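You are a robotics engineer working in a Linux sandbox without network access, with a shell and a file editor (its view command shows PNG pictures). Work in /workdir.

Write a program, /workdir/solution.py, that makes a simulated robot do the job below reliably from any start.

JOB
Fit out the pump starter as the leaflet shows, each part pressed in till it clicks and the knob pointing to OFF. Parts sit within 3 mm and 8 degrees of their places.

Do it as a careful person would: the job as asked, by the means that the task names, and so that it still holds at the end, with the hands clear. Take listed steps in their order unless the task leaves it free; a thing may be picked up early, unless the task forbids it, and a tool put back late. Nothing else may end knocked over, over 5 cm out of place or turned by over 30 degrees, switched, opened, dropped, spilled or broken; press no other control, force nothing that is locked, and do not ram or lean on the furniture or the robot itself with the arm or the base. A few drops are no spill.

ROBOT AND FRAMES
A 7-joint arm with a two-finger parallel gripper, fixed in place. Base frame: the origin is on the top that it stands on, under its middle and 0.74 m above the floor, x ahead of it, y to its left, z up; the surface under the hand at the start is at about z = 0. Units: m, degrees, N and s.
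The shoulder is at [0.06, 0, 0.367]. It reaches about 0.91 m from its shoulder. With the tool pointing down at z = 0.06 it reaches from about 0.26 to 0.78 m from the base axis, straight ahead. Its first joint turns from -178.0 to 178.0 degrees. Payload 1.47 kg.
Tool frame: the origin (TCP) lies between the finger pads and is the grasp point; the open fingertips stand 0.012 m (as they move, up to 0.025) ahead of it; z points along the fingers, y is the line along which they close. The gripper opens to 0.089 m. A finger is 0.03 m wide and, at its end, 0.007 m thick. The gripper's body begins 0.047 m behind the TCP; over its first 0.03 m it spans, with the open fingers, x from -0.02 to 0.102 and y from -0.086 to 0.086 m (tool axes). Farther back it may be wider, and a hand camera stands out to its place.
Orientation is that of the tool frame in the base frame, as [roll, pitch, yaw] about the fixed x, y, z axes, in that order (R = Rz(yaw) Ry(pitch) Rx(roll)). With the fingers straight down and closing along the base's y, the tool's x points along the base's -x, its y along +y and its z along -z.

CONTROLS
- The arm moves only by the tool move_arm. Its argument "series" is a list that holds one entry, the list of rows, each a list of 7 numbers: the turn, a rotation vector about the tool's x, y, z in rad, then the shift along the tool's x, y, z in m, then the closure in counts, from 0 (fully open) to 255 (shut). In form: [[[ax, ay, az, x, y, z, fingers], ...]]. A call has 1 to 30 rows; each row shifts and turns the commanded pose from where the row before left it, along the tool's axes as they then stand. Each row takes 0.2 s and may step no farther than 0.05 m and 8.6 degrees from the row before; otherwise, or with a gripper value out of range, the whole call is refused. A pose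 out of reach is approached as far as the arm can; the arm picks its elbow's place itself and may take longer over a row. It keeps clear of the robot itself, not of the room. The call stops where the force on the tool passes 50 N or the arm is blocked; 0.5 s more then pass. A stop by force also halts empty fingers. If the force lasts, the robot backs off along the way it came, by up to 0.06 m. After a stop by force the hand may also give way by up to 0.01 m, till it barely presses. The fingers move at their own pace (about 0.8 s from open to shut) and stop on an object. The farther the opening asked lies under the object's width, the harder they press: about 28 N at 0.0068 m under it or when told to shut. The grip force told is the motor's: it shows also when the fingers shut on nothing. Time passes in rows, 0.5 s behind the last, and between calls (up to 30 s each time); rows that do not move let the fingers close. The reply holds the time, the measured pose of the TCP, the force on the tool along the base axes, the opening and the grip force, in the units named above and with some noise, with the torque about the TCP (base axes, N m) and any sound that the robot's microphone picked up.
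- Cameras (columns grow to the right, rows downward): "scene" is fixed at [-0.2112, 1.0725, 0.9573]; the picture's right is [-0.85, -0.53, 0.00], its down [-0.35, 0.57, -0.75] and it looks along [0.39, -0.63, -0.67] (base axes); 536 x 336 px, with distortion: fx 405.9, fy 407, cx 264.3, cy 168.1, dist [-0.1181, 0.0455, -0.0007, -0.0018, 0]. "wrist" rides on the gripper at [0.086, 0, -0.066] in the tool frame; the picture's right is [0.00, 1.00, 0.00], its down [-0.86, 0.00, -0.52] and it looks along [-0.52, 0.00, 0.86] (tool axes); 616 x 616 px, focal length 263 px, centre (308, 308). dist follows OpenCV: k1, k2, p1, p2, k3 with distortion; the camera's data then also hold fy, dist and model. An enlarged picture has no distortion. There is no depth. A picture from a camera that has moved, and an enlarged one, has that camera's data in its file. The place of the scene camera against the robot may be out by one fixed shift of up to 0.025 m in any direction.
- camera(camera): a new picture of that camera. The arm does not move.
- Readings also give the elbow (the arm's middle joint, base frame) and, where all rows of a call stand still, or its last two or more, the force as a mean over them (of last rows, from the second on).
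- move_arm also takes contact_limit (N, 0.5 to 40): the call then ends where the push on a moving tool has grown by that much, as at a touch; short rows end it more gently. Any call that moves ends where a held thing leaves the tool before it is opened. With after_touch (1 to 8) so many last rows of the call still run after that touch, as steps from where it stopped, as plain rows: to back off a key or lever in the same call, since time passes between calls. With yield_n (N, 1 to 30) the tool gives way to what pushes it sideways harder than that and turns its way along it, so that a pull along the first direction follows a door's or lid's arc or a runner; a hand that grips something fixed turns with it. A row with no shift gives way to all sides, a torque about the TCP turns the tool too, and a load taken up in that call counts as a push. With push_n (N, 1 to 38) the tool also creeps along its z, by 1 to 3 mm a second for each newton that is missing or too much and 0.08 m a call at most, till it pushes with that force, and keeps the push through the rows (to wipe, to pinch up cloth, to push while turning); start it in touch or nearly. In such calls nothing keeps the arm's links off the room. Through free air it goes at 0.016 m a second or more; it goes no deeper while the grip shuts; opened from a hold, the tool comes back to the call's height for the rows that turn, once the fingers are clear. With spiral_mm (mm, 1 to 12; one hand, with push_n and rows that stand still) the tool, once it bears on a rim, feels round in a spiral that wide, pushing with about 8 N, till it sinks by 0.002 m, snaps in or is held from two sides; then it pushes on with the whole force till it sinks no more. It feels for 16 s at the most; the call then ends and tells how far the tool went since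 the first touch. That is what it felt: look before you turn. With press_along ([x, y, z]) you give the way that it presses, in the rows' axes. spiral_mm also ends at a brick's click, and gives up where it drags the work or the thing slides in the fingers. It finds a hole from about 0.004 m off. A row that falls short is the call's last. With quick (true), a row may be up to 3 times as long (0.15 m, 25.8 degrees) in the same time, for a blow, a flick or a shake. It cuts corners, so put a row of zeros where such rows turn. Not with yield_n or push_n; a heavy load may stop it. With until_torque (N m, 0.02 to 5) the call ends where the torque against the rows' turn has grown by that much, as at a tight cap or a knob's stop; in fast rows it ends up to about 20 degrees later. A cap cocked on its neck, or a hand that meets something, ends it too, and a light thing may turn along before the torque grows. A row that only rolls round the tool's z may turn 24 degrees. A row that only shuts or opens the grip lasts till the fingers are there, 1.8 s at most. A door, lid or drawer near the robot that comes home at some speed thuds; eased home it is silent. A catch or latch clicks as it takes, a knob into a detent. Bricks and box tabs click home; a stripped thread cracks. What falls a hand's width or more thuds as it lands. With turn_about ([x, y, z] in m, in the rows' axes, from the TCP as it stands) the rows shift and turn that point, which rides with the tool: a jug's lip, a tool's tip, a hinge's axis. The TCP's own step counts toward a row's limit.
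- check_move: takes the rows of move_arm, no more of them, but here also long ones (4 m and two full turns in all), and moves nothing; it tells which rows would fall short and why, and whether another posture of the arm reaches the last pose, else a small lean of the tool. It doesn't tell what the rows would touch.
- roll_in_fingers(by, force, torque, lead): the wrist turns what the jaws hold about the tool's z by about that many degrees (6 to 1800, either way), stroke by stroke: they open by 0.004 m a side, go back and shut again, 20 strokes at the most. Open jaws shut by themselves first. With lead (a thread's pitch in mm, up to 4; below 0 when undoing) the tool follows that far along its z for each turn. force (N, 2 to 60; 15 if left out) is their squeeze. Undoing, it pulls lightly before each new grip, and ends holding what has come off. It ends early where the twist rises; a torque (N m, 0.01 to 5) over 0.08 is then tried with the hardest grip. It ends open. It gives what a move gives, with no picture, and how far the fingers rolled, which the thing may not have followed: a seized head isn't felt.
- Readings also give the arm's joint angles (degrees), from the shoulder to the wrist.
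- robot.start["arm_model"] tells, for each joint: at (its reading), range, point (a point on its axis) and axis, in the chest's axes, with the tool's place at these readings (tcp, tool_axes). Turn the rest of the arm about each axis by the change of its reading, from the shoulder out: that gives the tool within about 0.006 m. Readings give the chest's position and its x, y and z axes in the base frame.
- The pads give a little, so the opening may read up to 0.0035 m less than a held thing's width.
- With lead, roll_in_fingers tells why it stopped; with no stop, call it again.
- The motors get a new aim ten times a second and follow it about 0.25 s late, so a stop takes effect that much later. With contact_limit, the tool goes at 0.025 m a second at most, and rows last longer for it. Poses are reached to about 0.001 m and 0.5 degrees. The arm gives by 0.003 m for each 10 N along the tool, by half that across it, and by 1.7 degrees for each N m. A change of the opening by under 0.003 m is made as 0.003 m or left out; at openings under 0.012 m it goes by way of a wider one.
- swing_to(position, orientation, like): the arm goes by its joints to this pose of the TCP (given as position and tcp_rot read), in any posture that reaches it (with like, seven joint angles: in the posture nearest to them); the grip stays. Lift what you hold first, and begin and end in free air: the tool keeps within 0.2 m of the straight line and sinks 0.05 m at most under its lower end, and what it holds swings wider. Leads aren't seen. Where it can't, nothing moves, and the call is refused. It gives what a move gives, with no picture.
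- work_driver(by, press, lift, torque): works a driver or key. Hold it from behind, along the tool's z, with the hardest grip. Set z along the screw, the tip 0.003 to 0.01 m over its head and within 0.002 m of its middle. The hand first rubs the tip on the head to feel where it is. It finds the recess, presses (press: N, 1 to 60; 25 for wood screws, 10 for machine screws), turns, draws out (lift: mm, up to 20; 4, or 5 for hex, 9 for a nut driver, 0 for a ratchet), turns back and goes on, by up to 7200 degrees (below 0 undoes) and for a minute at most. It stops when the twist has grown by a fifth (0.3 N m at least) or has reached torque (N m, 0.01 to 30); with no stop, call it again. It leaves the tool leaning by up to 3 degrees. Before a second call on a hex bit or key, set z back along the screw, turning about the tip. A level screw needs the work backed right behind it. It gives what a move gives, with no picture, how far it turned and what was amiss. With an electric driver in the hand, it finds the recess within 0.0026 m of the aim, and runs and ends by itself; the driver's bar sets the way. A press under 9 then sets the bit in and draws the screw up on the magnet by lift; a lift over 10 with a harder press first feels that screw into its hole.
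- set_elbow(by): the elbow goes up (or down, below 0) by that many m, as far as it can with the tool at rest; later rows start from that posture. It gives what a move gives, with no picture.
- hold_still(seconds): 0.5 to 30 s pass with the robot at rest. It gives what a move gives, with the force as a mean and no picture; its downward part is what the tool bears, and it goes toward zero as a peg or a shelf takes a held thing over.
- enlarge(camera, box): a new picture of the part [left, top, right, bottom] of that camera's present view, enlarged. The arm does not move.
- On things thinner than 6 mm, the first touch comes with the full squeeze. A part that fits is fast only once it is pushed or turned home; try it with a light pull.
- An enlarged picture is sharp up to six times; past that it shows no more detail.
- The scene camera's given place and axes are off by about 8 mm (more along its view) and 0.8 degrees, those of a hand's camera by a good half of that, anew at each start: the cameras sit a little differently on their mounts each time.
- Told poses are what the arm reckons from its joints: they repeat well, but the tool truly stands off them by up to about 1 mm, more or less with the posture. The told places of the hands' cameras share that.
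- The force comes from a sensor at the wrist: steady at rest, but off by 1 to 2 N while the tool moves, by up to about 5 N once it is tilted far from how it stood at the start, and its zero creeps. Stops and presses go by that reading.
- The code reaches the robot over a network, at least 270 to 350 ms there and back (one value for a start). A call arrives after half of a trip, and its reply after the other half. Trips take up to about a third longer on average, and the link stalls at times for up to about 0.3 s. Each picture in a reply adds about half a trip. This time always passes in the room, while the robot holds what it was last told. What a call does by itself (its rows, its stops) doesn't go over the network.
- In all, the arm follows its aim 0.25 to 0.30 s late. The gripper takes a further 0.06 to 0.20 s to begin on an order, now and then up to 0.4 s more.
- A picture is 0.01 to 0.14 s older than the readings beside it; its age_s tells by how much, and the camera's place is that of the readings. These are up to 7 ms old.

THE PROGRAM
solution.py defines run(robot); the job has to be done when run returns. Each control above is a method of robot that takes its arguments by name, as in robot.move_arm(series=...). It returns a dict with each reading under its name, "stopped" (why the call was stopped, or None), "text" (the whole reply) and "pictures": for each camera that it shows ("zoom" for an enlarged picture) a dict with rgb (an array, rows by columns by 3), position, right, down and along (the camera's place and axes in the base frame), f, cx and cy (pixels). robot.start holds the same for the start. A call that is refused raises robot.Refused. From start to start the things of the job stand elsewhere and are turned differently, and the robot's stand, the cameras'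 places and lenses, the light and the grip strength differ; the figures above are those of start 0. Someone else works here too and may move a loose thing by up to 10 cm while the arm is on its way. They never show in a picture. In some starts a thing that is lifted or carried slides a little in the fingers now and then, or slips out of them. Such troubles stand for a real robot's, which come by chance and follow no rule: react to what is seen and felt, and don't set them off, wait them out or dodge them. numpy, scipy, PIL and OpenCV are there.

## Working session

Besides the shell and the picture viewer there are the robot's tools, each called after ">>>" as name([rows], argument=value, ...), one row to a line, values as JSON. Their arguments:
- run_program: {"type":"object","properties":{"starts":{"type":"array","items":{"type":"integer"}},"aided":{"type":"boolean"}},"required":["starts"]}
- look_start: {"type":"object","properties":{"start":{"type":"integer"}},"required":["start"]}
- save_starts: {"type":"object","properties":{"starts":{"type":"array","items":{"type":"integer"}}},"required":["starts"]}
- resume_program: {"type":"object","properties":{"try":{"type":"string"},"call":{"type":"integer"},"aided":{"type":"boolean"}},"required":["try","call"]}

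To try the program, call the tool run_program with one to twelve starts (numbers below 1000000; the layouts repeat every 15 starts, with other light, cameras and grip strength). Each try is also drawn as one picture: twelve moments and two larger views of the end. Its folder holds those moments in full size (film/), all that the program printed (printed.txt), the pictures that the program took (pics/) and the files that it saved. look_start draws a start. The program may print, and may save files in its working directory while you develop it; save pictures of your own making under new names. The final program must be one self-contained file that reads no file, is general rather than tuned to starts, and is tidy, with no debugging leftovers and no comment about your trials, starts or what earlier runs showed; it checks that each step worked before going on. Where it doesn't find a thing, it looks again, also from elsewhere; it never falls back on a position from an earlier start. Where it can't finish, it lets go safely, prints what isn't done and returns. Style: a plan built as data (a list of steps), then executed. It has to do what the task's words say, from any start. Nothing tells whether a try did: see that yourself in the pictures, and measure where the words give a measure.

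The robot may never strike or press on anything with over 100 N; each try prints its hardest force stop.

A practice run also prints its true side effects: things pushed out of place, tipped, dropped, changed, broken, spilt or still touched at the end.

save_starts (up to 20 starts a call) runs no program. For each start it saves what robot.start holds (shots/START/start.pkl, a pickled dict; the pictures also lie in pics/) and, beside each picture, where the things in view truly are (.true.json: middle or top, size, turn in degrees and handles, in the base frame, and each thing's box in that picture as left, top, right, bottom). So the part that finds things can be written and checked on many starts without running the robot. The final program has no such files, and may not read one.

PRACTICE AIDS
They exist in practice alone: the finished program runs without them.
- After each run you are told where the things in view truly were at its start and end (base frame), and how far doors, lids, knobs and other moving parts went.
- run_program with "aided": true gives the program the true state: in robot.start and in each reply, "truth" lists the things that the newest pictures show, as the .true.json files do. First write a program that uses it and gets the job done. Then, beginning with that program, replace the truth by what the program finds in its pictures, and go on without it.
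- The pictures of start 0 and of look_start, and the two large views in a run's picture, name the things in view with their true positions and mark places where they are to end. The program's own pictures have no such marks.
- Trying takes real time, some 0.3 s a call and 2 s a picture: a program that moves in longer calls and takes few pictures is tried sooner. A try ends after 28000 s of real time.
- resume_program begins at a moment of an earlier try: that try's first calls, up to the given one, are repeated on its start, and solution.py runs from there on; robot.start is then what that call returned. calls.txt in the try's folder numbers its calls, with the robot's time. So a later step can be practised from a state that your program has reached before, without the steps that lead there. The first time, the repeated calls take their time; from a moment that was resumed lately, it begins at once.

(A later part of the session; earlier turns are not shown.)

```bash
cd /workdir; cat src/g_room.py
```

```text
# ---------------------------------------------------------------------------------------------
# Keeping clear of things
# ---------------------------------------------------------------------------------------------

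class Setback(Exception):
    """Something did not go as planned; the step may be tried again."""


class Chart:
    """Which cells of the bench were last seen bare, and which held something unknown."""
    CLUTTER_HEIGHT = 0.06

    def __init__(self):
        self.grid = Grid(4 * MM)
        self.bare, self.taken = np.zeros(self.grid.shape, bool), np.zeros(self.grid.shape, bool)
        self.to_clutter = np.ones(self.grid.shape)

    def update(self, view, bench, things):
        rgb = self.grid.rectify(view, 0, things)
        seen = ndimage.binary_erosion(rgb.any(2), iterations=2)
        bare = paint_maps(rgb, bench)["bench"] > 0.25
        steep = np.linalg.norm(self.grid.xy - view.eye[:2], axis=2) < 0.7 * view.eye[2]
        taken = seen & ndimage.binary_opening(~bare, np.ones((2, 2))) & (steep | ~self.bare)
        self.bare, self.taken = (self.bare | seen & bare) & ~taken, (self.taken & ~(seen & bare)) | taken
        self.measure()

    def explain(self, shape, frame):
        """What was charted round a thing that is now known is that thing."""
        middle = carry(frame, shape.middle)
        self.taken &= np.linalg.norm(self.grid.xy - middle[:2], axis=2) > 1.6 * shape.radius
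        self.measure()

    def measure(self):
        if self.taken.any():
            self.to_clutter = ndimage.distance_transform_edt(~self.taken) * self.grid.pitch


class Room:
    """The bench, its clutter, and a box or a cylinder round each solid of the known things."""
    SIGHT = 0.2

    def __init__(self, things, chart):
        self.things, self.chart = things, chart

    def distance(self, points):
        """How far each point keeps from the things and the clutter."""
        over = np.maximum(points[:, 2] - Chart.CLUTTER_HEIGHT, 0)
        gap = np.hypot(self.chart.to_clutter[self.chart.grid.cells(points)], over)
        for shape, frame in self.things:
            local = carry(inverse(frame), points)
            near = np.flatnonzero(((local > shape.low - self.SIGHT) & (local < shape.high + self.SIGHT)).all(1))
            for solid in shape.solids if len(near) else ():
                low, high = solid.corners.min(0), solid.corners.max(0)
                out = np.abs(local[near] - (low + high) / 2) - (high - low) / 2
                rounding = (high - low)[0] / 2 * solid.turned
                side = np.hypot(*np.maximum(out[:, :2] + rounding, 0).T) - rounding
                gap[near] = np.minimum(gap[near], np.hypot(np.maximum(side, 0), np.maximum(out[:, 2], 0)))
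        return gap

    def clearance(self, balls):
        """How far each ball (x, y, z, radius) keeps from everything, the bench included."""
        gap = self.distance(balls[..., :3].reshape(-1, 3)).reshape(balls.shape[:-1])
        return np.minimum(gap, balls[..., 2] + MM) - balls[..., 3]


def placed(balls, tools):
    """Balls that ride with the tool, at each of these poses."""
    centres = balls[:, :3] @ tools[:, :3, :3].transpose(0, 2, 1) + tools[:, None, :3, 3]
    return np.concatenate([centres, np.broadcast_to(balls[:, 3:], (*centres.shape[:2], 1))], 2)


def load_balls(shape, frame):
    """Balls on the box round a thing that has this pose."""
    pitch = max(shape.radius / 4.5, 0.012)
    marks = [np.linspace(a, b, int((b - a) / pitch) + 2) for a, b in zip(shape.low + pitch / 4, shape.high - pitch / 4)]
    points = np.array([p for p in itertools.product(*marks) if any(v in (m[0], m[-1]) for v, m in zip(p, marks))])
    return np.c_[carry(frame, points), np.full(len(points), pitch / 3)]


@dataclass
class Reach:
    """A way of bringing the tool down to a pose, from a hover above it."""
    tool: np.ndarray
    hover: np.ndarray
    posture: np.ndarray
    opening: float
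    cost: float


TUCKED = [(-35, 0, 125, 0, 80), (-10, 0, 110, 0, 80)]  # joints two to six with the hand high and close in


def shortest_path(lengths):
    """The nodes on the way from node 0 to node 1, if there is one; a length of 0 means no link."""
    before = csgraph.dijkstra(lengths, indices=0, return_predecessors=True)[1]
    path = [1] if before[1] >= 0 else []
    while path and path[0]:
        path.insert(0, before[path[0]])
    return path


class Navigator:
    """Finds postures, approaches and routes in a room."""

    def __init__(self, chain, room):
        self.chain, self.room = chain, room

    def strain(self, q):
        """A cost for postures near a joint's end or with the elbow swung aside."""
        spare = np.degrees(np.minimum(q - self.chain.low, self.chain.high - q))
        return (ramp(spare, 28, 0) ** 2).sum(1) + np.abs(q[:, 2])

    def reaches(self, tools, opening, rise, slack=2 * MM, loads=None, slants=(0, 0.5, 1)):
        """For each tool pose its best Reach, or None.

        The fingers may come within slack of things. loads are the balls of what is held at each pose.
        """
        tools = np.array(tools)
        best = [None] * len(tools)
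        hand = hand_balls(opening)
        least = np.where(np.arange(len(hand)) < FINGER_BALLS, slack, 6 * MM)
        q, reached = np.zeros((len(tools), 7)), (self.room.clearance(placed(hand, tools)) > least).all(1)
        if reached.any():
            q[reached], reached[reached.copy()] = self.chain.solve(tools[reached])
        for slant in slants:
            todo = [k for k in np.flatnonzero(reached) if best[k] is None]
            if not todo:
                break
            ways = (1 - slant) * Z - slant * tools[todo, :3, 2]
            stages = np.repeat(tools[todo][None], 5, 0)
            stages[..., :3, 3] += np.multiply.outer([0, 0.15, 0.4, 0.7, 1], ways * rise / ways[:, 2:].clip(0.6))
            q_hover, ok = self.chain.solve(stages[-1], q[todo], 16)
            spare = self.room.clearance(placed(hand, stages.reshape(-1, 4, 4))).reshape(5, len(todo), -1) - least
            if loads is not None:
                lifts = np.pad(stages[..., :3, 3] - tools[todo, :3, 3], ((0, 0), (0, 0), (0, 1)))
                gaps = self.room.clearance(loads[todo] + lifts[:, :, None])
                ok &= (gaps[1:] >= np.minimum(gaps[0], 3 * MM) - 0.1 * MM).all((0, 2))
            arm = np.minimum(*[self.room.clearance(self.chain.arm_balls(p)).min(1) for p in (q[todo], q_hover)])
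            ok &= (spare.min((0, 2)) > 0) & (arm > 0.01) & (np.abs(q_hover - q[todo]).max(1) < 0.7)
            cost = (0.5 * slant + (self.strain(q[todo]) + self.strain(q_hover)) / 2 + ramp(arm, 0.04, 0.01)
                    + ramp(spare[1:, :, :FINGER_BALLS].min((0, 2)), 4 * MM, 0) * 0.5
                    + ramp(spare[..., FINGER_BALLS:].min((0, 2)), 0.015, 0))
            for n in np.flatnonzero(ok):
                best[todo[n]] = Reach(tools[todo[n]], stages[-1, n], q_hover[n], opening, cost[n])
        return best

    def clearance(self, q, balls):
        """The least gap of the hand, its load and the arm, for each posture."""
        hand = self.room.clearance(placed(balls, self.chain.forward(q)[0])).min(1)
        return np.minimum(hand, self.room.clearance(self.chain.arm_balls(q)).min(1))

    def detours(self, q):
        """Postures that lead from this one up into free air."""
        tool = self.chain.forward(q[None])[0][0]
        out = (tool[:3, 3] - SHOULDER) * [1, 1, 0]
        inward = -unit(out) * (np.linalg.norm(out) - 0.36)
        goals = [shifted(tool, z * Z + share * inward) for z, share in ((0.04, 0), (0.09, 0.15), (0.17, 0.4))]
        lifted, reached = self.chain.solve(goals, q, 24)
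        return np.vstack([lifted[reached], *[np.r_[q[0] + q[2], np.radians(arm), q[6]] for arm in TUCKED]])

    def route(self, start, goal, balls, margin=0.016):
        """Postures that lead to the goal, with each leg between them free."""
        ends = np.array([start, goal])
        places, gaps = self.chain.forward(ends)[0][:, :3, 3], self.clearance(ends, balls)
        nodes = np.vstack([ends, np.vstack([self.detours(q) for q in ends]).clip(self.chain.low, self.chain.high)])

        def spare(q):
            """The room to spare at each posture. Less is asked near an end that is cramped itself."""
            away = np.linalg.norm(self.chain.forward(q)[0][:, None, :3, 3] - places, axis=2)
            return self.clearance(q, balls) - np.minimum((gaps - 2 * MM + 0.1 * away).min(1), margin)

        @cache
        def spare_between(a, b):
            return spare(np.linspace(nodes[a], nodes[b], int(np.abs(nodes[a] - nodes[b]).max() / 0.03) + 2)).min()

        for more, least in ((0, 0), (90, 0), (0, -0.6 * margin)):
            scattered = RANDOM.choice(nodes, more) + RANDOM.normal(0, [0.25, 0.2, 0.05, 0.2, 0.2, 0.3, 0.5], (more, 7))
            nodes = np.vstack([nodes, scattered.clip(self.chain.low, self.chain.high)])
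            usable = spare(nodes) > least
            lengths = (np.abs(nodes[:, None] - nodes).max(2) + 0.1) * np.outer(usable, usable)
            while path := shortest_path(lengths):
                blocked = next((leg for leg in zip(path, path[1:]) if spare_between(*leg) <= least), None)
                if not blocked:
                    return nodes[path[1:]]
                lengths[blocked] = lengths[blocked[::-1]] = 0
        raise Setback("there is no free way for the arm")

    def viewpoints(self, camera, target, distance, balls):
        """Free tool poses from which the hand camera sees the target: (pose, posture, cost)."""
        sight = turn(Y, -10) @ Z
        leans = (-35, -15, 10, 30, 50, 65)
        rots = np.array([tool_axes(turn(Z, a) @ Y, lean) for a in range(0, 360, 20) for lean in leans])
        tools = np.array([pose(target - rot @ (distance * sight + camera[:3, 3]), rot) for rot in rots])
        q, ok = self.chain.solve(tools)
        ok &= self.clearance(q, balls) > 0.035
        cost = self.strain(q) + np.abs(np.resize(leans, len(q)) - 10) / 25
        return [(tools[k], q[k], cost[k]) for k in np.flatnonzero(ok)]


# ---------------------------------------------------------------------------------------------
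# Choosing grips and moves
# ---------------------------------------------------------------------------------------------

@dataclass
class Grip:
    """A way of taking a part; hold is the part's pose in the tool's frame once the jaws are shut."""
    source: np.ndarray
    hold: np.ndarray
    width: float
    pick: Reach
    cost: float


@dataclass
class Move:
    """A grip, and the pose in which the part is to be left."""
    grip: Grip
    target: np.ndarray
    place: Reach
    cost: float
    to_seat: bool = False


def face_points(kind, axis):
    """Points on the plane midway between the two faces that the jaws bear on."""
    _, low, high = kind.grips[axis]
    marks = [[0] if k == axis else np.linspace(-0.45, 0.45, 9) * (high - low)[k] for k in range(3)]
    return np.array(list(itertools.product(*marks))) + (low + high) / 2


def pad_cover(points, width):
    """The share of such points, given in the tool's frame, that the pads cover."""
    tip, x, z = tip_lead(width), points[..., 0], points[..., 2]
    depth = np.minimum(PAD_HALF - np.abs(x), np.minimum(tip - z, z - tip + PAD_LENGTH))
    return ramp(depth, 0, 4 * MM).mean(-1) * (depth.max(-1) > 3 * MM)


def best_hold(kind, axis, rot, floors):
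    """Where the pads bear best on a part when the tool is turned by rot in the part's frame.

    floors are (direction, height) pairs that the fingertips must stay above. Gives the part's
    pose in the tool's frame and the share of the part's face that is covered.
    """
    width, face = kind.grips[axis][0], face_points(kind, axis)
    tip, middle = tip_lead(width), face.mean(0)
    places = np.array(list(itertools.product(np.arange(-16, 17), [0], np.arange(-10, 44, 0.5)))) * MM
    ok = places[:, 2] + ((kind.shape.corners - middle) @ rot)[:, 2].min() > -0.036
    for (up, height), side in itertools.product([*floors, *kind.floors], (-PAD_HALF, PAD_HALF)):
        ok &= (middle + ([side, 0, tip] - places) @ rot.T) @ up >= height
    if not ok.any():
        return np.eye(4), 0.0
    places = places[ok]
    cover = pad_cover(places[:, None] + (face - middle) @ rot, width)
    k = (cover - 12 * np.abs(places[:, 0]) - 3 * np.abs(places[:, 2] - tip + 0.015) - (cover == 0)).argmax()
    return pose(places[k] - rot.T @ middle, rot.T), cover[k]


def nearest_axis(v):
    k = np.abs(v).argmax()
    return np.eye(3)[k] * np.sign(v[k])


TIP_FLOOR = 2.3 * MM


def bench_floor(kind, up, lift=0.0):
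    return up, (kind.shape.corners @ up).min() + TIP_FLOOR + lift


def level_closings(kind, up):
    return [(axis, sign * np.eye(3)[axis]) for axis in kind.grips if abs(up[axis]) < 0.5 for sign in (1, -1)]


@dataclass
class Seating:
    """A hold with which a part can be put home, and the hand's way there."""
    hold: np.ndarray
    width: float
    place: Reach
    cost: float


@dataclass
class Planner:
    """Chooses the next move for a part, in a room that holds everything else."""
    navigator: Navigator
    posture: np.ndarray
    kind: Kind
    frame: np.ndarray
    seat: np.ndarray
    failed_grips: list
    known_seatings: list = field(default_factory=list)

    GAP, SEAT_GAP, RISE = 0.014, 0.008, 0.05
    LEAN_COSTS = {0: 0, 12: 0.1, 25: 0.4, 38: 0.9, -12: 0.4, -25: 1.2, -38: 2}  # a low camera judges depth badly
    SKEWS = ([(0, 0)], [(0, -15), (0, 15), (-12, 0), (12, 0)],  # degrees out of level, and round the upright
             [*itertools.product((-15, 15), (-15, 15)), (0, -28), (0, 28), (-24, 0), (24, 0)],
             [*itertools.product((-20, 20), (-28, 28)), (0, -38), (0, 38), (-40, 0), (40, 0)])

    @property
    def up(self):
        """The part's axis that points upward."""
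        return nearest_axis(self.frame[2, :3])

    @property
    def upright(self):
        return self.up @ self.kind.up > 0.5

    def step_on(self):
        """To the seat if it stands upright, else stand it up."""
        return self.seat_move() if self.upright else self.bench_move(self.tipping_grips())

    def next_move(self):
        """A step on; failing that, a move to a roomier place."""
        return (self.step_on() or self.move_aside(self.is_handy) or (self.upright and self.seat_move(np.inf))
                or self.move_aside(lambda frame: True))

    def move_aside(self, is_handy):
        return self.bench_move([(grip, self.up) for grip in self.loose_grips()], is_handy)

    def is_handy(self, frame):
        """Whether the part, left in that pose, could be taken a step further."""
        return bool(replace(self, frame=frame).step_on())

    def picks(self, tools, width):
        loads = np.array([load_balls(self.kind.shape, self.frame)] * len(tools))
        found = self.navigator.reaches(tools, width + self.GAP, self.RISE, loads=loads)
        if not any(found):
            found = self.navigator.reaches(tools, width + self.SEAT_GAP, self.RISE, MM, loads)
        return [None if reach is None or self.has_failed(reach.tool) else reach for reach in found]

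    def has_failed(self, tool):
        return any(np.less(gap_between(tool, failed), (0.012, 20)).all() for failed in self.failed_grips)

    def travel(self, pick, place):
        return 0.12 * np.abs(pick.posture - self.posture).max() + 0.2 * np.abs(place.posture - pick.posture).max()

    def seatings(self):
        """The holds that suit the seat, the best first; each is as deep as the socket allows."""
        kind, found = self.kind, self.known_seatings
        if found:
            return found
        for (axis, closing), lean in itertools.product(level_closings(kind, kind.up), self.LEAN_COSTS):
            width, rot = kind.grips[axis][0], tool_axes(closing, lean, kind.up)
            for tips in kind.tips + np.array([0, 2, 4]):
                hold, cover = best_hold(kind, axis, rot, [(kind.up, tips * MM)])
                holds = [hold @ pose(rot=turn(kind.up, twist)) for twist in kind.twists if axis == 0 or not twist]
                tools = np.array([self.seat @ inverse(h) for h in holds])
                if self.navigator.room.clearance(placed(hand_balls(width), tools)).min(1).max() < 0.8 * MM:
                    continue
                places = self.navigator.reaches(tools, width + self.SEAT_GAP, (kind.travel + kind.headroom) * MM,
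                                                0.2 * MM, slants=(0,))
                cost = self.LEAN_COSTS[lean] + kind.dislike(closing) + (tips - kind.tips) / 20
                found += [Seating(h, width, place, cost + place.cost + abs(twist) / 100)
                          for h, twist, place in zip(holds, kind.twists, places) if place and cover]
                if any(places):
                    break
        found.sort(key=lambda s: s.cost)
        return found

    def seat_move(self, slack=1.3):
        """The best move to the seat, with a hold that costs at most slack more than the best of all."""
        kind, moves = self.kind, []
        sources = [f for f in (self.frame @ pose(rot=a) for a in kind.alike) if f[2, :3] @ kind.up > 0.9]
        for seating in self.seatings() if sources else ():
            if seating.cost > min([self.seatings()[0].cost + slack] + [m.cost - 0.1 for m in moves]):
                break
            picks = self.picks([source @ inverse(seating.hold) for source in sources], seating.width)
            moves += [Move(Grip(source, seating.hold, seating.width, pick, pick.cost), self.seat, seating.place,
                           seating.cost + pick.cost + self.travel(pick, seating.place), to_seat=True)
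                      for source, pick in zip(sources, picks) if pick]
        return min(moves, key=lambda m: m.cost, default=None)

    def press_reach(self):
        """How to set the fingertips on the top of a part that stands in its socket."""
        kind, up = self.kind, self.kind.up
        top = up * ((kind.shape.solids[0] if kind.straddle else kind.shape).corners @ up).max()
        closings = [X, -X] if kind.straddle else [turn(up, a) @ X for a in range(0, 360, 30)]
        for leans in ((0,), (-15, 15), (-30, 30)):
            tools = [self.seat @ pose(top, tool_axes(closing, lean, up))
                     @ pose([PAD_HALF * np.sign(lean), 0, -tip_lead(kind.straddle)])
                     for closing in closings for lean in leans]
            found = self.navigator.reaches(tools, kind.straddle, kind.travel * MM + 0.025, 0.2 * MM, slants=(0,))
            if any(found):
                return min(filter(None, found), key=lambda reach: reach.cost + self.travel(reach, reach))
        raise Setback("there is no room to press on it")

    def tipping_grips(self):
        """Ways of taking the part so that a quarter turn of the hand raises its top: (grip, new upward axis)."""
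        kind, grips = self.kind, []
        for (axis, closing), tip in itertools.product(level_closings(kind, self.up), (-90, 90)):
            new_up, width = nearest_axis(turn(closing, -tip) @ self.up), kind.grips[axis][0]
            if (new_up - self.up) @ kind.up < 0.5:
                continue
            floors = [bench_floor(kind, self.frame[2, :3]), bench_floor(kind, new_up)]
            holds = [best_hold(kind, axis, tool_axes(closing, lean, self.up), floors)
                     for lean in range(-45, 71, 5) if -45 <= lean + tip <= 70]
            picks = self.picks([self.frame @ inverse(hold) for hold, _ in holds], width)
            grips += [(Grip(self.frame, hold, width, pick, pick.cost + 0.5 * (1 - cover)), new_up)
                      for (hold, cover), pick in zip(holds, picks) if pick and cover]
        return grips

    def loose_grips(self):
        """Ways of taking the part just to carry it. Jaws that come askew turn it as they shut."""
        kind, grips, plain = self.kind, [], {}
        leans = (-48, -36, -24, -12, 0, 12, 24, 36, 48, 60)
        lifts = np.array([0, 6] if kind.shape.lowest(self.frame) < 3 * MM else [0, 3, 6, 10, 15, 21]) * MM
        for (axis, closing), lean, lift in itertools.product(level_closings(kind, self.up), leans, lifts):
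            floor = bench_floor(kind, self.frame[2, :3], lift)
            hold, cover = best_hold(kind, axis, tool_axes(closing, lean, self.up), [floor])
            across = hold[:3, :3] @ np.cross(self.up, closing)
            plain.setdefault(axis, []).extend(shifted(hold, across * s * MM) for s in (0, -9, 9) if cover)
        for skews in self.SKEWS:
            for axis, skew in itertools.product(plain, skews):
                grips += self.skewed_grips(axis, plain[axis], *skew)
            if min((grip.cost for grip in grips), default=np.inf) < 2.2:
                break
        return grips

    def skewed_grips(self, axis, holds, tilt, twist):
        face, width = face_points(self.kind, axis), self.kind.grips[axis][0]
        middle, across = face.mean(0), np.cross(self.up, np.eye(3)[axis])
        rot = turn(self.up, twist) @ turn(across, tilt)
        skew = pose(middle - rot @ middle, rot)
        span = np.ptp(carry(inverse(skew), face)[:, axis]) + width * rot[axis, axis] if tilt or twist else width
        span = max(min(span, width + 0.02), width)
        if span + self.SEAT_GAP > OPENINGS[-1] or not holds:
            return []
        tools = np.array([self.frame @ skew @ inverse(hold) for hold in holds])
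        tips = placed(hand_balls(span + self.GAP)[:FINGER_BALLS], tools)
        tools[:, 2, 3] += np.maximum(TIP_FLOOR - MM - (tips[..., 2] - tips[..., 3]).min(1), 0)
        shut = [inverse(tool) @ self.frame @ skew for tool in tools]
        shut = [shifted(hold, -Y * carry(hold, middle)[1]) for hold in shut]
        covers = [pad_cover(carry(hold, face), width) for hold in shut]
        upset = 0.9 * self.kind.shape.radius * (abs(tilt) + abs(twist))
        return [Grip(self.frame, hold, width, pick,
                     pick.cost + upset + 1.5 * (1 - cover) + angle_between(tool[:3, 2], -Z) / 60)
                for tool, hold, cover, pick in zip(tools, shut, covers, self.picks(tools, span))
                if pick and cover > 0.2]

    def free_spots(self, elsewhere):
        """Bare places on the bench where the hand can come straight down, the handiest first."""
        room, shape = self.navigator.room, self.kind.shape
        grid, here = room.chart.grid, carry(self.frame, shape.middle)[:2]
        bare = room.chart.bare | (np.linalg.norm(grid.xy - here, axis=2) < 2.2 * shape.radius) & ~room.chart.taken
        spots, edge = grid.xy[::4, ::4], ndimage.distance_transform_edt(bare)[::4, ::4] * grid.pitch
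        out, away = (np.linalg.norm(spots - at, axis=2) for at in (SHOULDER[:2], here))
        good = (edge > shape.radius + 0.01) & (out > 0.26) & (out < 0.62) & (away >= 0.05 * elsewhere)
        spots, edge, away = spots[good], edge[good], away[good]
        low, middle, high = (room.distance(np.c_[spots, np.full(len(spots), z)]) for z in (0.005, 0.1, 0.2))
        edge, headroom = np.minimum(edge, low), np.minimum(middle, high) * (low > shape.radius)
        cost = (2 * away + np.linalg.norm(spots - self.seat[:2, 3], axis=1)
                + ramp(edge, shape.radius + 0.04, shape.radius) + ramp(headroom, 0.1, 0.085))
        chosen = []
        for k in np.argsort(cost):
            if len(chosen) < 12 and headroom[k] > 0.085 and all(np.linalg.norm(spots[k] - s) > 0.06 for s, _ in chosen):
                chosen.append((spots[k], cost[k]))
        return chosen

    def bench_move(self, grips, is_handy=None):
        """The best of these grips with a place on the bench; given a test, another place that passes it."""
        shape, moves = self.kind.shape, []
        spots = self.free_spots(elsewhere=bool(is_handy)) if grips else []
        for grip, up in sorted(grips, key=lambda g: g[0].cost)[:8] if spots else ():
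            if moves and grip.cost > min(m.cost for m in moves) - 0.5:
                break
            level = np.array([np.roll(up, 1), np.cross(up, np.roll(up, 1)), up])
            options = [(resting(shape, turn(Z, a) @ level, spot), extra)
                       for spot, extra in spots for a in range(0, 360, 30)]
            places = self.navigator.reaches([target @ inverse(grip.hold) for target, _ in options],
                                            grip.width + self.GAP, self.RISE, slants=(0,))
            moves += [Move(grip, target, place, grip.cost + extra + place.cost + self.travel(grip.pick, place))
                      for (target, extra), place in zip(options, places) if place]
        moves.sort(key=lambda m: m.cost)
        return next((m for m in moves[:100:5] if not is_handy or is_handy(m.target)), None)
```

```bash
cd /workdir; cat src/e_find.py
```

```text
# ---------------------------------------------------------------------------------------------
# Finding things by their colours, which are judged against the bench's own
# ---------------------------------------------------------------------------------------------

ON_BENCH = spread([6, 6, 0.7], [0.7, 0.7, 12])
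PAINT_WEIGHTS = {"gold": 2.0, "red": 2.0}
UNSEEN = 0.7  # what a point that is out of view counts for


def ramp(value, low, high):
    return np.clip((value - low) / (high - low), 0, 1)


def log_colour(rgb):
    return np.log(rgb.astype(np.float32) + 8)


def bench_colour(rgb, guess=None):
    """The bench's colour in a picture: near the guess, or else the warmest widespread tint."""
    light = log_colour(cv2.blur(rgb, (3, 3))[::2, ::2]).reshape(-1, 3)
    light = light[(light.mean(1) > math.log(70)) & (light.max(1) < math.log(258))]
    if len(light) < 50:
        return guess
    tint = light - light.mean(1, keepdims=True)
    if guess is None:
        order = np.argsort(tint[:, 0] - tint[:, 2])
        guess = np.median(light[order[int(0.7 * len(order)):int(0.95 * len(order))]], 0)
    colour = guess
    for _ in range(2):
        near = np.linalg.norm(tint - (colour - colour.mean()), axis=1) < 0.05
        if near.mean() < 0.04:
            break
        colour = np.median(light[near], 0)
    return colour


def paint_maps(rgb, bench):
    """For each paint, how much each pixel looks like it (0 to 1)."""
    light = log_colour(rgb) - bench.astype(np.float32)
    rg, gb = light[..., 0] - light[..., 1], light[..., 1] - light[..., 2]
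    warmth, bright = rg + gb, light.mean(-1)
    dull = ramp(np.abs(rg - gb), 0.26, 0.16) * ramp(warmth, -0.65, -0.5)
    grey = dull * ramp(warmth, -0.09, -0.17)
    valid = rgb.any(-1)
    maps = {
        "red": ramp(rg, 0.2, 0.35) * ramp(rg - 1.6 * gb, 0, 0.15),
        "orange": ramp(warmth, 0.13, 0.25) * ramp(rg - 0.2 * gb, -0.03, 0.04) * ramp(rg - 1.6 * gb, 0.15, 0),
        "yellow": ramp(gb, 0.17, 0.3) * ramp(rg - 0.2 * gb, 0.05, -0.03) * ramp(rg, -0.35, -0.22),
        "gold": ramp(gb, 0.12, 0.25) * ramp(rg - 0.45 * gb, 0.05, -0.03) * ramp(rg, -0.35, -0.2),
        "green": ramp(gb - rg, 0.18, 0.34) * ramp(rg, -0.17, -0.28),
        "blue": ramp(gb, -0.22, -0.35) * ramp(warmth, -0.5, -0.65),
        "grey": grey,
        "white": np.maximum(grey * ramp(bright, -0.3, -0.05),
                            dull * ramp(bright - 2 * warmth, 0.4, 0.55) * ramp(bright, 0.1, 0.2)),
        "black": np.maximum(grey * ramp(bright, 0.05, -0.2),
                            dull * ramp(bright + 4 * warmth, -0.9, -1.3) * ramp(bright, -0.4, -0.7)),
        "bench": ramp(np.abs(warmth), 0.17, 0.1) * ramp(np.abs(rg - gb), 0.2, 0.12) * ramp(bright, -1.3, -0.9)
        * ramp(bright, 0.42, 0.3),
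    }
    return {name: (m * valid).astype(np.float32) for name, m in maps.items()}


class Grid:
    """A level raster over the arm's reach; rows run along y, columns along x."""
    CORNER, SIZE = np.array([-0.3, -0.85]), np.array([1.35, 1.7])

    def __init__(self, pitch):
        self.pitch = pitch
        self.shape = tuple((self.SIZE[::-1] / pitch).astype(int))
        self.xy = np.moveaxis(np.indices(self.shape)[::-1], 0, -1) * pitch + self.CORNER

    def cells(self, xy):
        index = np.round((np.asarray(xy)[..., :2] - self.CORNER) / self.pitch).astype(int)
        return np.clip(index[..., 1], 0, self.shape[0] - 1), np.clip(index[..., 0], 0, self.shape[1] - 1)

    def rectify(self, view, z, hidden=()):
        """The view as if all it shows lay at height z; black where it shows nothing of that level."""
        rgb = np.maximum(view.rgb, 1) * (view.silhouettes([*view.screens, *hidden]) == 0)[..., None]
        points = np.dstack([self.xy, np.full(self.shape, z)])
        pixels = view.project(points).astype(np.float32)
        steep = view.eye[2] - z > 0.42 * np.linalg.norm(points - view.eye, axis=2)
        whole = cv2.remap(rgb.any(2).astype(np.float32), pixels, None, cv2.INTER_LINEAR) > 0.99
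        return cv2.remap(rgb, pixels, None, cv2.INTER_LINEAR) * (steep & whole)[..., None]


def best_placement(maps, grid, pattern, headings):
    """Where a pattern of (map, weight, points in mm) matches the maps best: (score, pose)."""
    rows, columns = np.nonzero(sum(maps[name] for name, _, _ in pattern) > 0)
    if not len(rows):
        return 0.0, np.eye(4)
    window = np.s_[rows.min():rows.max() + 1, columns.min():columns.max() + 1]
    height, width = grid.xy[window].shape[:2]
    pad = int(max(np.linalg.norm(points, axis=1).max() for _, _, points in pattern) * MM / grid.pitch) + 2
    padded = {name: np.pad(maps[name][window], pad) for name, _, _ in pattern}
    best = (-np.inf, None)
    for a in headings:
        rot, total = turn(Z, a), np.zeros((height, width), np.float32)
        for name, weight, points in pattern:
            for dx, dy in np.round(np.array(points) @ rot[:2, :2].T * MM / grid.pitch).astype(int) + pad:
                cv2.scaleAdd(padded[name][dy:dy + height, dx:dx + width], weight / len(points), total, total)
        if total.max() > best[0]:
            cell = np.unravel_index(total.argmax(), total.shape)
            best = (float(total.max()), pose([*grid.xy[window][cell], 0], rot))
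    return best


def ring_points(size, count):
    corners = rectangle(size, 0)[:, :2]
    return np.vstack([np.linspace(a, b, count, endpoint=False) for a, b in zip(corners, np.roll(corners, -1, 0))])


def spot_starter(view, bench):
    """The starter's rough pose, from the pattern of its sockets."""
    grid = Grid(3 * MM)
    maps = paint_maps(grid.rectify(view, 0.02), bench)
    maps = {name: cv2.GaussianBlur(m, (0, 0), 1) for name, m in maps.items()}
    pattern = [(paint, 0.2, [np.add(at, d) for d in ((-7, 0), (7, 0), (0, -13), (0, 13))])
               for paint, at in LINKS_AT.items()]
    pattern += [("green", 0.15, ring_points((20, 16), 1) + TRIP_AT),
                ("black", 0.15, [np.add(at, (0, d)) for at, _, _ in CUPS.values() for d in (-14, 14)] + FUSES_AT),
                ("grey", 0.1, ring_points((200, 120), 3))]
    return best_placement(maps, grid, pattern, range(0, 360, 4))


def spot_cover(view, bench, hidden):
    """The cover's rough pose, from its grey frame and handle and its two labels."""
    grid = Grid(2.5 * MM)
    rgb = grid.rectify(view, 0.063, hidden)
    maps = paint_maps(rgb, bench)
    light = log_colour(rgb).mean(2)
    spots = cv2.morphologyEx(light, cv2.MORPH_TOPHAT, np.ones((9, 9))) * (maps["white"] > 0.3)
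    maps["label"] = cv2.dilate(ramp(spots, 0.1, 0.3), np.ones((3, 3)))
    maps["frame"] = cv2.dilate(maps["grey"], np.ones((2, 2)))
    maps = {name: cv2.GaussianBlur(maps[name], (0, 0), 0.8) for name in ("label", "frame", "bench")}
    pattern = [("frame", 0.5, ring_points((234, 144), 6)), ("bench", 0.25, ring_points((256, 166), 4)),
               ("label", 0.25, [np.add(at, (d, 0)) for _, at in (OFF_LABEL, ON_LABEL) for d in (-6, 6)])]
    return best_placement(maps, grid, pattern, range(0, 360, 3))


def spot_leaflet(view, bench, starter):
    """The leaflet's pose behind the starter: its paper begins along a line on the bench."""
    maps = paint_maps(view.rgb, bench)
    seen = view.silhouettes(view.screens) == 0
    paper, wood = (cv2.blur(np.where(seen, maps[name], np.float32(UNSEEN)), (3, 3)) for name in ("white", "bench"))
    foot = np.linspace(-0.2, 0.2, 15)
    inside = [(x, 0.006, 0) for x in foot] + [(x, y, 0) for x in (-0.204, 0.204) for y in (0.03, 0.06, 0.09)]
    outside = [(x, y, 0) for x in (-0.22, 0.22) for y in (0, 0.02, 0.04)]
    inside = np.array(inside) @ LEAFLET_SLOPE.T
    outside = np.vstack([np.array(outside) @ LEAFLET_SLOPE.T, [(x, -0.008, 0) for x in foot]])
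    offsets = np.array([(x, y, 0) for x in np.arange(-0.25, 0.25, 0.005) for y in np.arange(0.08, 0.36, 0.004)])
    places = carry(starter, offsets)
    best = (-np.inf, None)
    for a in np.arange(-30, 30.1, 1.5):
        rot = starter[:3, :3] @ turn(Z, a)
        score = sum(cv2.remap(m, view.project(places[:, None] + points @ rot.T).astype(np.float32), None,
                              cv2.INTER_LINEAR, borderValue=UNSEEN).mean(1) / 2
                    for m, points in ((paper, inside), (wood, outside)))
        if score.max() > best[0]:
            best = (float(score.max()), pose(places[score.argmax()], rot))
    return best


def backdrop(leaflet):
    """The leaflet and the wall behind it, which need not be quite square to it."""
    return [(LEAFLET, leaflet @ pose(rot=LEAFLET_SLOPE))] + [
        (WALL, leaflet @ pose([0, WALL_BEHIND_LEAFLET, 0], turn(Z, a))) for a in (-6, 6)]


def patches_of(kind, maps, grid):
    """The places of the patches of colour that could be a part of this kind, likeliest first."""
    mask = (maps[kind.paint] > 0.5).astype(np.uint8)
    if kind.paint in ("black", "white"):
        mask = cv2.morphologyEx(mask, cv2.MORPH_CLOSE, np.ones((3, 3)))
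        mask = cv2.morphologyEx(mask, cv2.MORPH_OPEN, np.ones((5, 5)))
    _, _, stats, middles = cv2.connectedComponentsWithStats(mask)
    areas = stats[:, cv2.CC_STAT_AREA] * (grid.pitch / MM) ** 2
    lengths = stats[:, 2:4].max(1) * grid.pitch
    good = [k for k in range(1, len(areas))
            if kind.patch[0] < areas[k] < kind.patch[1] and lengths[k] < 3.2 * kind.shape.radius]
    good.sort(key=lambda k: abs(math.log(areas[k] ** 2 / kind.patch[0] / kind.patch[1])))
    return [np.r_[middles[k] * grid.pitch + grid.CORNER, 0.015] for k in good]


def changes(view, earlier, point, half_width):
    """A crop of a view, and how much each of its pixels differs from an earlier view from that place."""
    crop, before = (v.cropped(point, half_width, 1 / MM) for v in (view, earlier))
    shift = log_colour(crop.rgb) - log_colour(before.rgb)
    shift -= np.median(shift, (0, 1))
    light = shift.mean(2, keepdims=True)
    amount = 0.5 * np.abs(light[..., 0]) + 2 * np.linalg.norm(shift - light, axis=2)
    changed = cv2.morphologyEx(ramp(amount, 0.08, 0.2), cv2.MORPH_OPEN, np.ones((3, 3)))
    return crop, cv2.morphologyEx(changed, cv2.MORPH_CLOSE, np.ones((5, 5))) * before.rgb.any(2) * crop.rgb.any(2)


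class PaintMatch:
    """Compares drawings of a shape with the colours round a place, at a pixel to the millimetre.

    The shape stands out against the bench or, given an earlier view, against what that showed.
    """

    def __init__(self, view, shape, point, bench, earlier=None):
        half_width = shape.radius * 1.15 + 0.02
        self.shape, self.crop = shape, view.cropped(point, half_width, 1 / MM)
        maps = paint_maps(self.crop.rgb, bench if earlier else bench_colour(self.crop.rgb, bench))
        self.seen = self.crop.rgb.any(2) & (self.crop.silhouettes(() if earlier else view.screens) == 0)
        self.paints = sorted({s.paint for s in shape.solids})
        self.evidence = []
        for paint in self.paints:
            like = np.maximum(maps[paint], 0.5 * maps["grey"]) if len(self.paints) == 1 else maps[paint]
            weight = 1 if len(self.paints) == 1 or paint == shape.solids[0].paint else PAINT_WEIGHTS.get(paint, 1)
            if earlier:
                evidence = changes(view, earlier, point, half_width)[1] * (like * weight + 0.6) - 0.5
            else:
                evidence = like * (weight + 0.5) - 0.5 - 0.3 * maps["bench"]
            self.evidence.append((evidence * self.seen).astype(np.float32))

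    def draw(self, frame):
        """The pieces are stacked along the shape's z, so they are painted from the far end."""
        eye = carry(inverse(frame), self.crop.eye)[2]
        labels = np.zeros(self.seen.shape, np.uint8)
        for solid in sorted(self.shape.solids, key=lambda s: -np.abs(eye - np.clip(
                eye, s.corners[:, 2].min(), s.corners[:, 2].max()))):
            self.crop.fill(labels, solid, frame, self.paints.index(solid.paint) + 1)
        return labels

    def score(self, frame):
        """The area (mm^2) that agrees less the area that does not, and its share of the drawing."""
        labels = self.draw(frame)
        total = sum(float(e[labels == k + 1].sum()) for k, e in enumerate(self.evidence))
        return total, total / max(((labels > 0) & self.seen).sum(), 1)

    def slide(self, frame):
        """The best score that level shifts of this pose get, and the shifted pose."""
        labels = self.draw(frame)
        x, y, w, h = cv2.boundingRect(labels)
        if not w:
            return -np.inf, frame
        scores = sum(cv2.matchTemplate(e, (labels[y:y + h, x:x + w] == k + 1).astype(np.float32), cv2.TM_CCORR)
                     for k, e in enumerate(self.evidence))
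        _, best, _, corner = cv2.minMaxLoc(scores)
        middle = carry(frame, self.shape.middle)
        moved = self.crop.on_level(self.crop.project(middle) + np.subtract(corner, (x, y)), middle[2])
        return best, shifted(frame, moved - middle)


def resting(shape, rot, xy, level=0.0):
    """The pose in which the shape, turned so, lies on a level with its middle over xy."""
    return pose([*(xy[:2] - (rot @ shape.middle)[:2]), level - (shape.corners @ rot.T)[:, 2].min()], rot)


def afloat(shape, frame):
    """The pose, raised if it has the shape sunk into the bench."""
    return raised(frame, max(-shape.lowest(frame), 0))


def strokes_on(view, frame, rows, normals):
    """How much of a patch of a thing's skin shows, and how much of that is crossed by strokes."""
    world = carry(frame, rows)
    pixels = view.project(world)
    tones = cv2.remap(view.tones, pixels.astype(np.float32), None, cv2.INTER_LINEAR)
    sight = carry(inverse(frame), view.eye) - rows
    shown = ramp((sight * normals).sum(2) / np.linalg.norm(sight, axis=2), 0.3, 1) * view.holds(pixels)
    shown = (shown * ~view.screened(world.reshape(-1, 3)).reshape(shown.shape))[:, 1:-1]
    strokes = ramp(np.linalg.norm(tones[:, 2:] - tones[:, :-2], axis=2), 0.06, 0.2)
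    return np.array([shown.mean(), (shown * strokes).mean()])


def head_up(kind, views, frame):
    """How sure the views make it that a capacitor's pose is not end for end (below 0: it is).

    Its upper half is lettered, its top is plain, and its foot has a ring of contact.
    """
    radius, height = kind.shape.high[0], kind.shape.high[2]
    out = circle(2, 0, sides=120)[:, None]
    side = radius * out + np.multiply.outer(np.arange(0.08 * height, 0.47 * height, 0.4 * MM), Z)
    end = out * np.arange(0.4 * radius, 0.84 * radius, 0.4 * MM)[:, None]
    sure = 0
    for view in views:
        for sign, guess in ((1, frame), (-1, end_for_end(kind, frame))):
            sure += sign * (strokes_on(view, guess, end, -Z) @ [-0.1, 1] - 4 * strokes_on(view, guess, side, out)[1])
    return sure


def end_for_end(kind, frame):
    return frame @ pose([0, 0, kind.shape.high[2]], turn(Y, 180))


def righted(kind, views, frame, doubt=0.0):
    """The pose, turned end for end if the views speak against it by more than that."""
    return end_for_end(kind, frame) if kind.lettered and head_up(kind, views, frame) < -doubt else frame


def find_part(kind, view, near, bench, level=0.0, leeway=ON_BENCH):
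    """The pose of a part that rests near a place: its Fit and the share of colour that agrees."""
    match = PaintMatch(view, kind.shape, near, bench)
    tried = []
    for rest in kind.rests:
        symmetric = kind.shape.round or (len(kind.alike) > 1 and abs(rest[2, 2]) > 0.9)
        headings = [0] if kind.shape.round and abs(rest[2, 2]) > 0.9 else range(0, 180 if symmetric else 360, 10)
        tried += [match.slide(resting(kind.shape, turn(Z, a) @ rest, near, level)) for a in headings]
    tried.sort(key=lambda t: -t[0])
    starts = []
    for score, frame in tried:
        if len(starts) < 5 and score > 0.6 * tried[0][0] and all(gap_between(frame, f)[1] > 25 for f in starts):
            starts.append(frame)
    best = (-np.inf, None, 0.0)
    for frame in starts:
        fit = fit_edges(kind.shape, frame, [view], leeway, (3, 1.5, 0.8))
        area, share = match.score(fit.frame)
        merit = area * (0.5 + fit.agreement)
        if merit > best[0]:
            best = (merit, fit, share)
    _, fit, share = best
    if fit:
        fit.frame = righted(kind, [view], fit.frame)
    return fit, share


def spot_changes(views, earlier, starter, bench):
    """The middles of what has newly come to lie on the starter, the plainest first."""
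    marks = np.mgrid[-0.17:0.17:0.004, -0.125:0.125:0.004, 0.006:0.12:0.004]
    points, votes = carry(starter, np.moveaxis(marks, 0, -1).reshape(len(marks[0]), -1, 3)), []
    for view, before in zip(views, earlier):
        crop, changed = changes(view, before, starter[:3, 3] + 0.03 * Z, 0.2)
        changed = cv2.GaussianBlur(changed * (1 - paint_maps(crop.rgb, bench)["bench"]), (0, 0), 6)
        votes.append(cv2.remap(changed, crop.project(points).astype(np.float32), None, cv2.INTER_LINEAR))
    score, middles = (np.mean(votes, 0) + np.min(votes, 0)) / 2, []
    while score.max() > 0.25 and len(middles) < 3:
        near = np.linalg.norm(points - points[np.unravel_index(score.argmax(), score.shape)], axis=2) < 0.045
        middles.append(points[near & (score > 0.7 * score.max())].mean(0))
        score[near] = 0
    return middles


def find_tumbled(kind, views, earlier, middle, bench):
    """A part that lies any way up round that point, from several views: its Fit and share of colour."""
    shape = kind.shape
    matches = [PaintMatch(view, shape, middle, bench, before) for view, before in itertools.zip_longest(views, earlier)]

    def posed(x):
        return pose(x[:3], turn_by(x[3:])) @ pose(-shape.middle)

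    def rated(x):
        return sum(match.score(posed(x))[0] for match in matches), x

    turns = Rotation.from_quat(RANDOM.normal(size=(200 if shape.round else 900, 4))).as_rotvec()
    guesses = [rated(np.r_[middle, rotvec]) for rotvec in turns]
    for keep, shift, swing in ((30, 3, 12), (15, 2, 8), (8, 1.5, 5)):
        guesses = sorted(guesses, key=lambda guess: -guess[0])[:keep]
        for _ in range(25):
            guesses = [max(guess, rated(guess[1] + RANDOM.normal(0, 0.6 * spread(shift, swing))), key=lambda g: g[0])
                       for guess in guesses]
    fits = [fit_edges(shape, posed(x), views, spread(5, 15), (3, 2, 1.2, 0.7)) for _, x in guesses]
    fit = max(fits, key=lambda f: sum(match.score(f.frame)[0] for match in matches) * f.agreement)
    if shape.round:
        fit.frame = fit.frame @ pose(rot=turn(Z, heading(fit.frame[2, :3]) - 90))
    fit.frame = righted(kind, views, fit.frame)
    return fit, np.mean([match.score(fit.frame)[1] for match in matches])


def bar_map(view, bench):
    """For each pixel: the edge there as a vector of its doubled angle, and how clearly it is not bare bench."""
    dx, dy = (cv2.Sobel(view.tones, -1, *order, scale=0.25) for order in ((1, 0), (0, 1)))
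    power = (dx ** 2 + dy ** 2).sum(2) + 1e-9
    weight = ramp(np.sqrt(power), 0.03, 0.09) / power
    tinted = (1 - paint_maps(view.rgb, bench)["bench"]) * (1 - 0.5 * view.silhouettes(view.screens))
    return np.dstack([weight * (dy ** 2 - dx ** 2).sum(2), -2 * weight * (dx * dy).sum(2), tinted]).astype(np.float32)


def find_tilted_cover(views, near, bench):
    """The Fit of a cover that rests aslant on something, from the bars of its frame in several views."""
    bars = np.vstack([block((236, 146), (2, 61)).edges, [[[-0.034, 0, 0.08], [0.034, 0, 0.08]]] * 2])
    maps = [bar_map(view, bench) for view in views]

    def posed(x):
        """x holds the place, the height of the lowest corner, and the turns."""
        rots = Rotation.from_euler("xyz", x[:, 3:]).as_matrix()
        drop = (rots[:, 2] @ COVER.corners.T).min(1)
        return rots, np.c_[x[:, :2], np.abs(x[:, 2]) - drop] - rots[..., 2] * [0.06, 0.06, 0]

    def rate(x, blurred):
        rots, places = posed(x)
        ends = (bars.reshape(-1, 3) @ rots.transpose(0, 2, 1) + places[:, None]).reshape(len(x), -1, 2, 3)
        total = 0
        for view, evidence in zip(views, blurred):
            a, b = np.moveaxis(view.project(ends), 2, 0)
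            angle = 2 * np.arctan2((b - a)[..., 1], (b - a)[..., 0])
            pixels = np.linspace(a, b, 9, axis=2, dtype=np.float32)[:, :, 1:-1].reshape(len(x), -1, 2)
            seen = cv2.remap(evidence, pixels, None, cv2.INTER_LINEAR).reshape(*angle.shape, -1, 3).mean(2)
            total += (seen[..., 0] * np.cos(angle) + seen[..., 1] * np.sin(angle) + 0.2 * seen[..., 2]).mean(1)
        return total

    x = RANDOM.normal([*near[:2], 0, 0, 0, 0], spread([60, 60, 20], [12, 12, 180]), (15000, 6))
    for keep, blur in ((600, 10), (150, 5), (30, 2.5)):
        blurred = [cv2.GaussianBlur(m, (0, 0), blur * MM * view.scale_at(near)) for m, view in zip(maps, views)]
        x = x[np.argsort(-rate(x, blurred))[:keep]]
        for _ in range(60):
            tried = x + RANDOM.normal(0, blur * spread(0.5, 0.25), x.shape)
            x = np.where((rate(tried, blurred) > rate(x, blurred))[:, None], tried, x)
    rots, places = posed(x[np.argsort(-rate(x, blurred))[:3]])
    fits = [fit_edges(COVER, pose(place, rot @ half), views, spread(8, 4), (4, 2, 1))
            for rot, place in zip(rots, places) for half in HALF_TURNS]
    return max(fits, key=lambda fit: fit.agreement)
```

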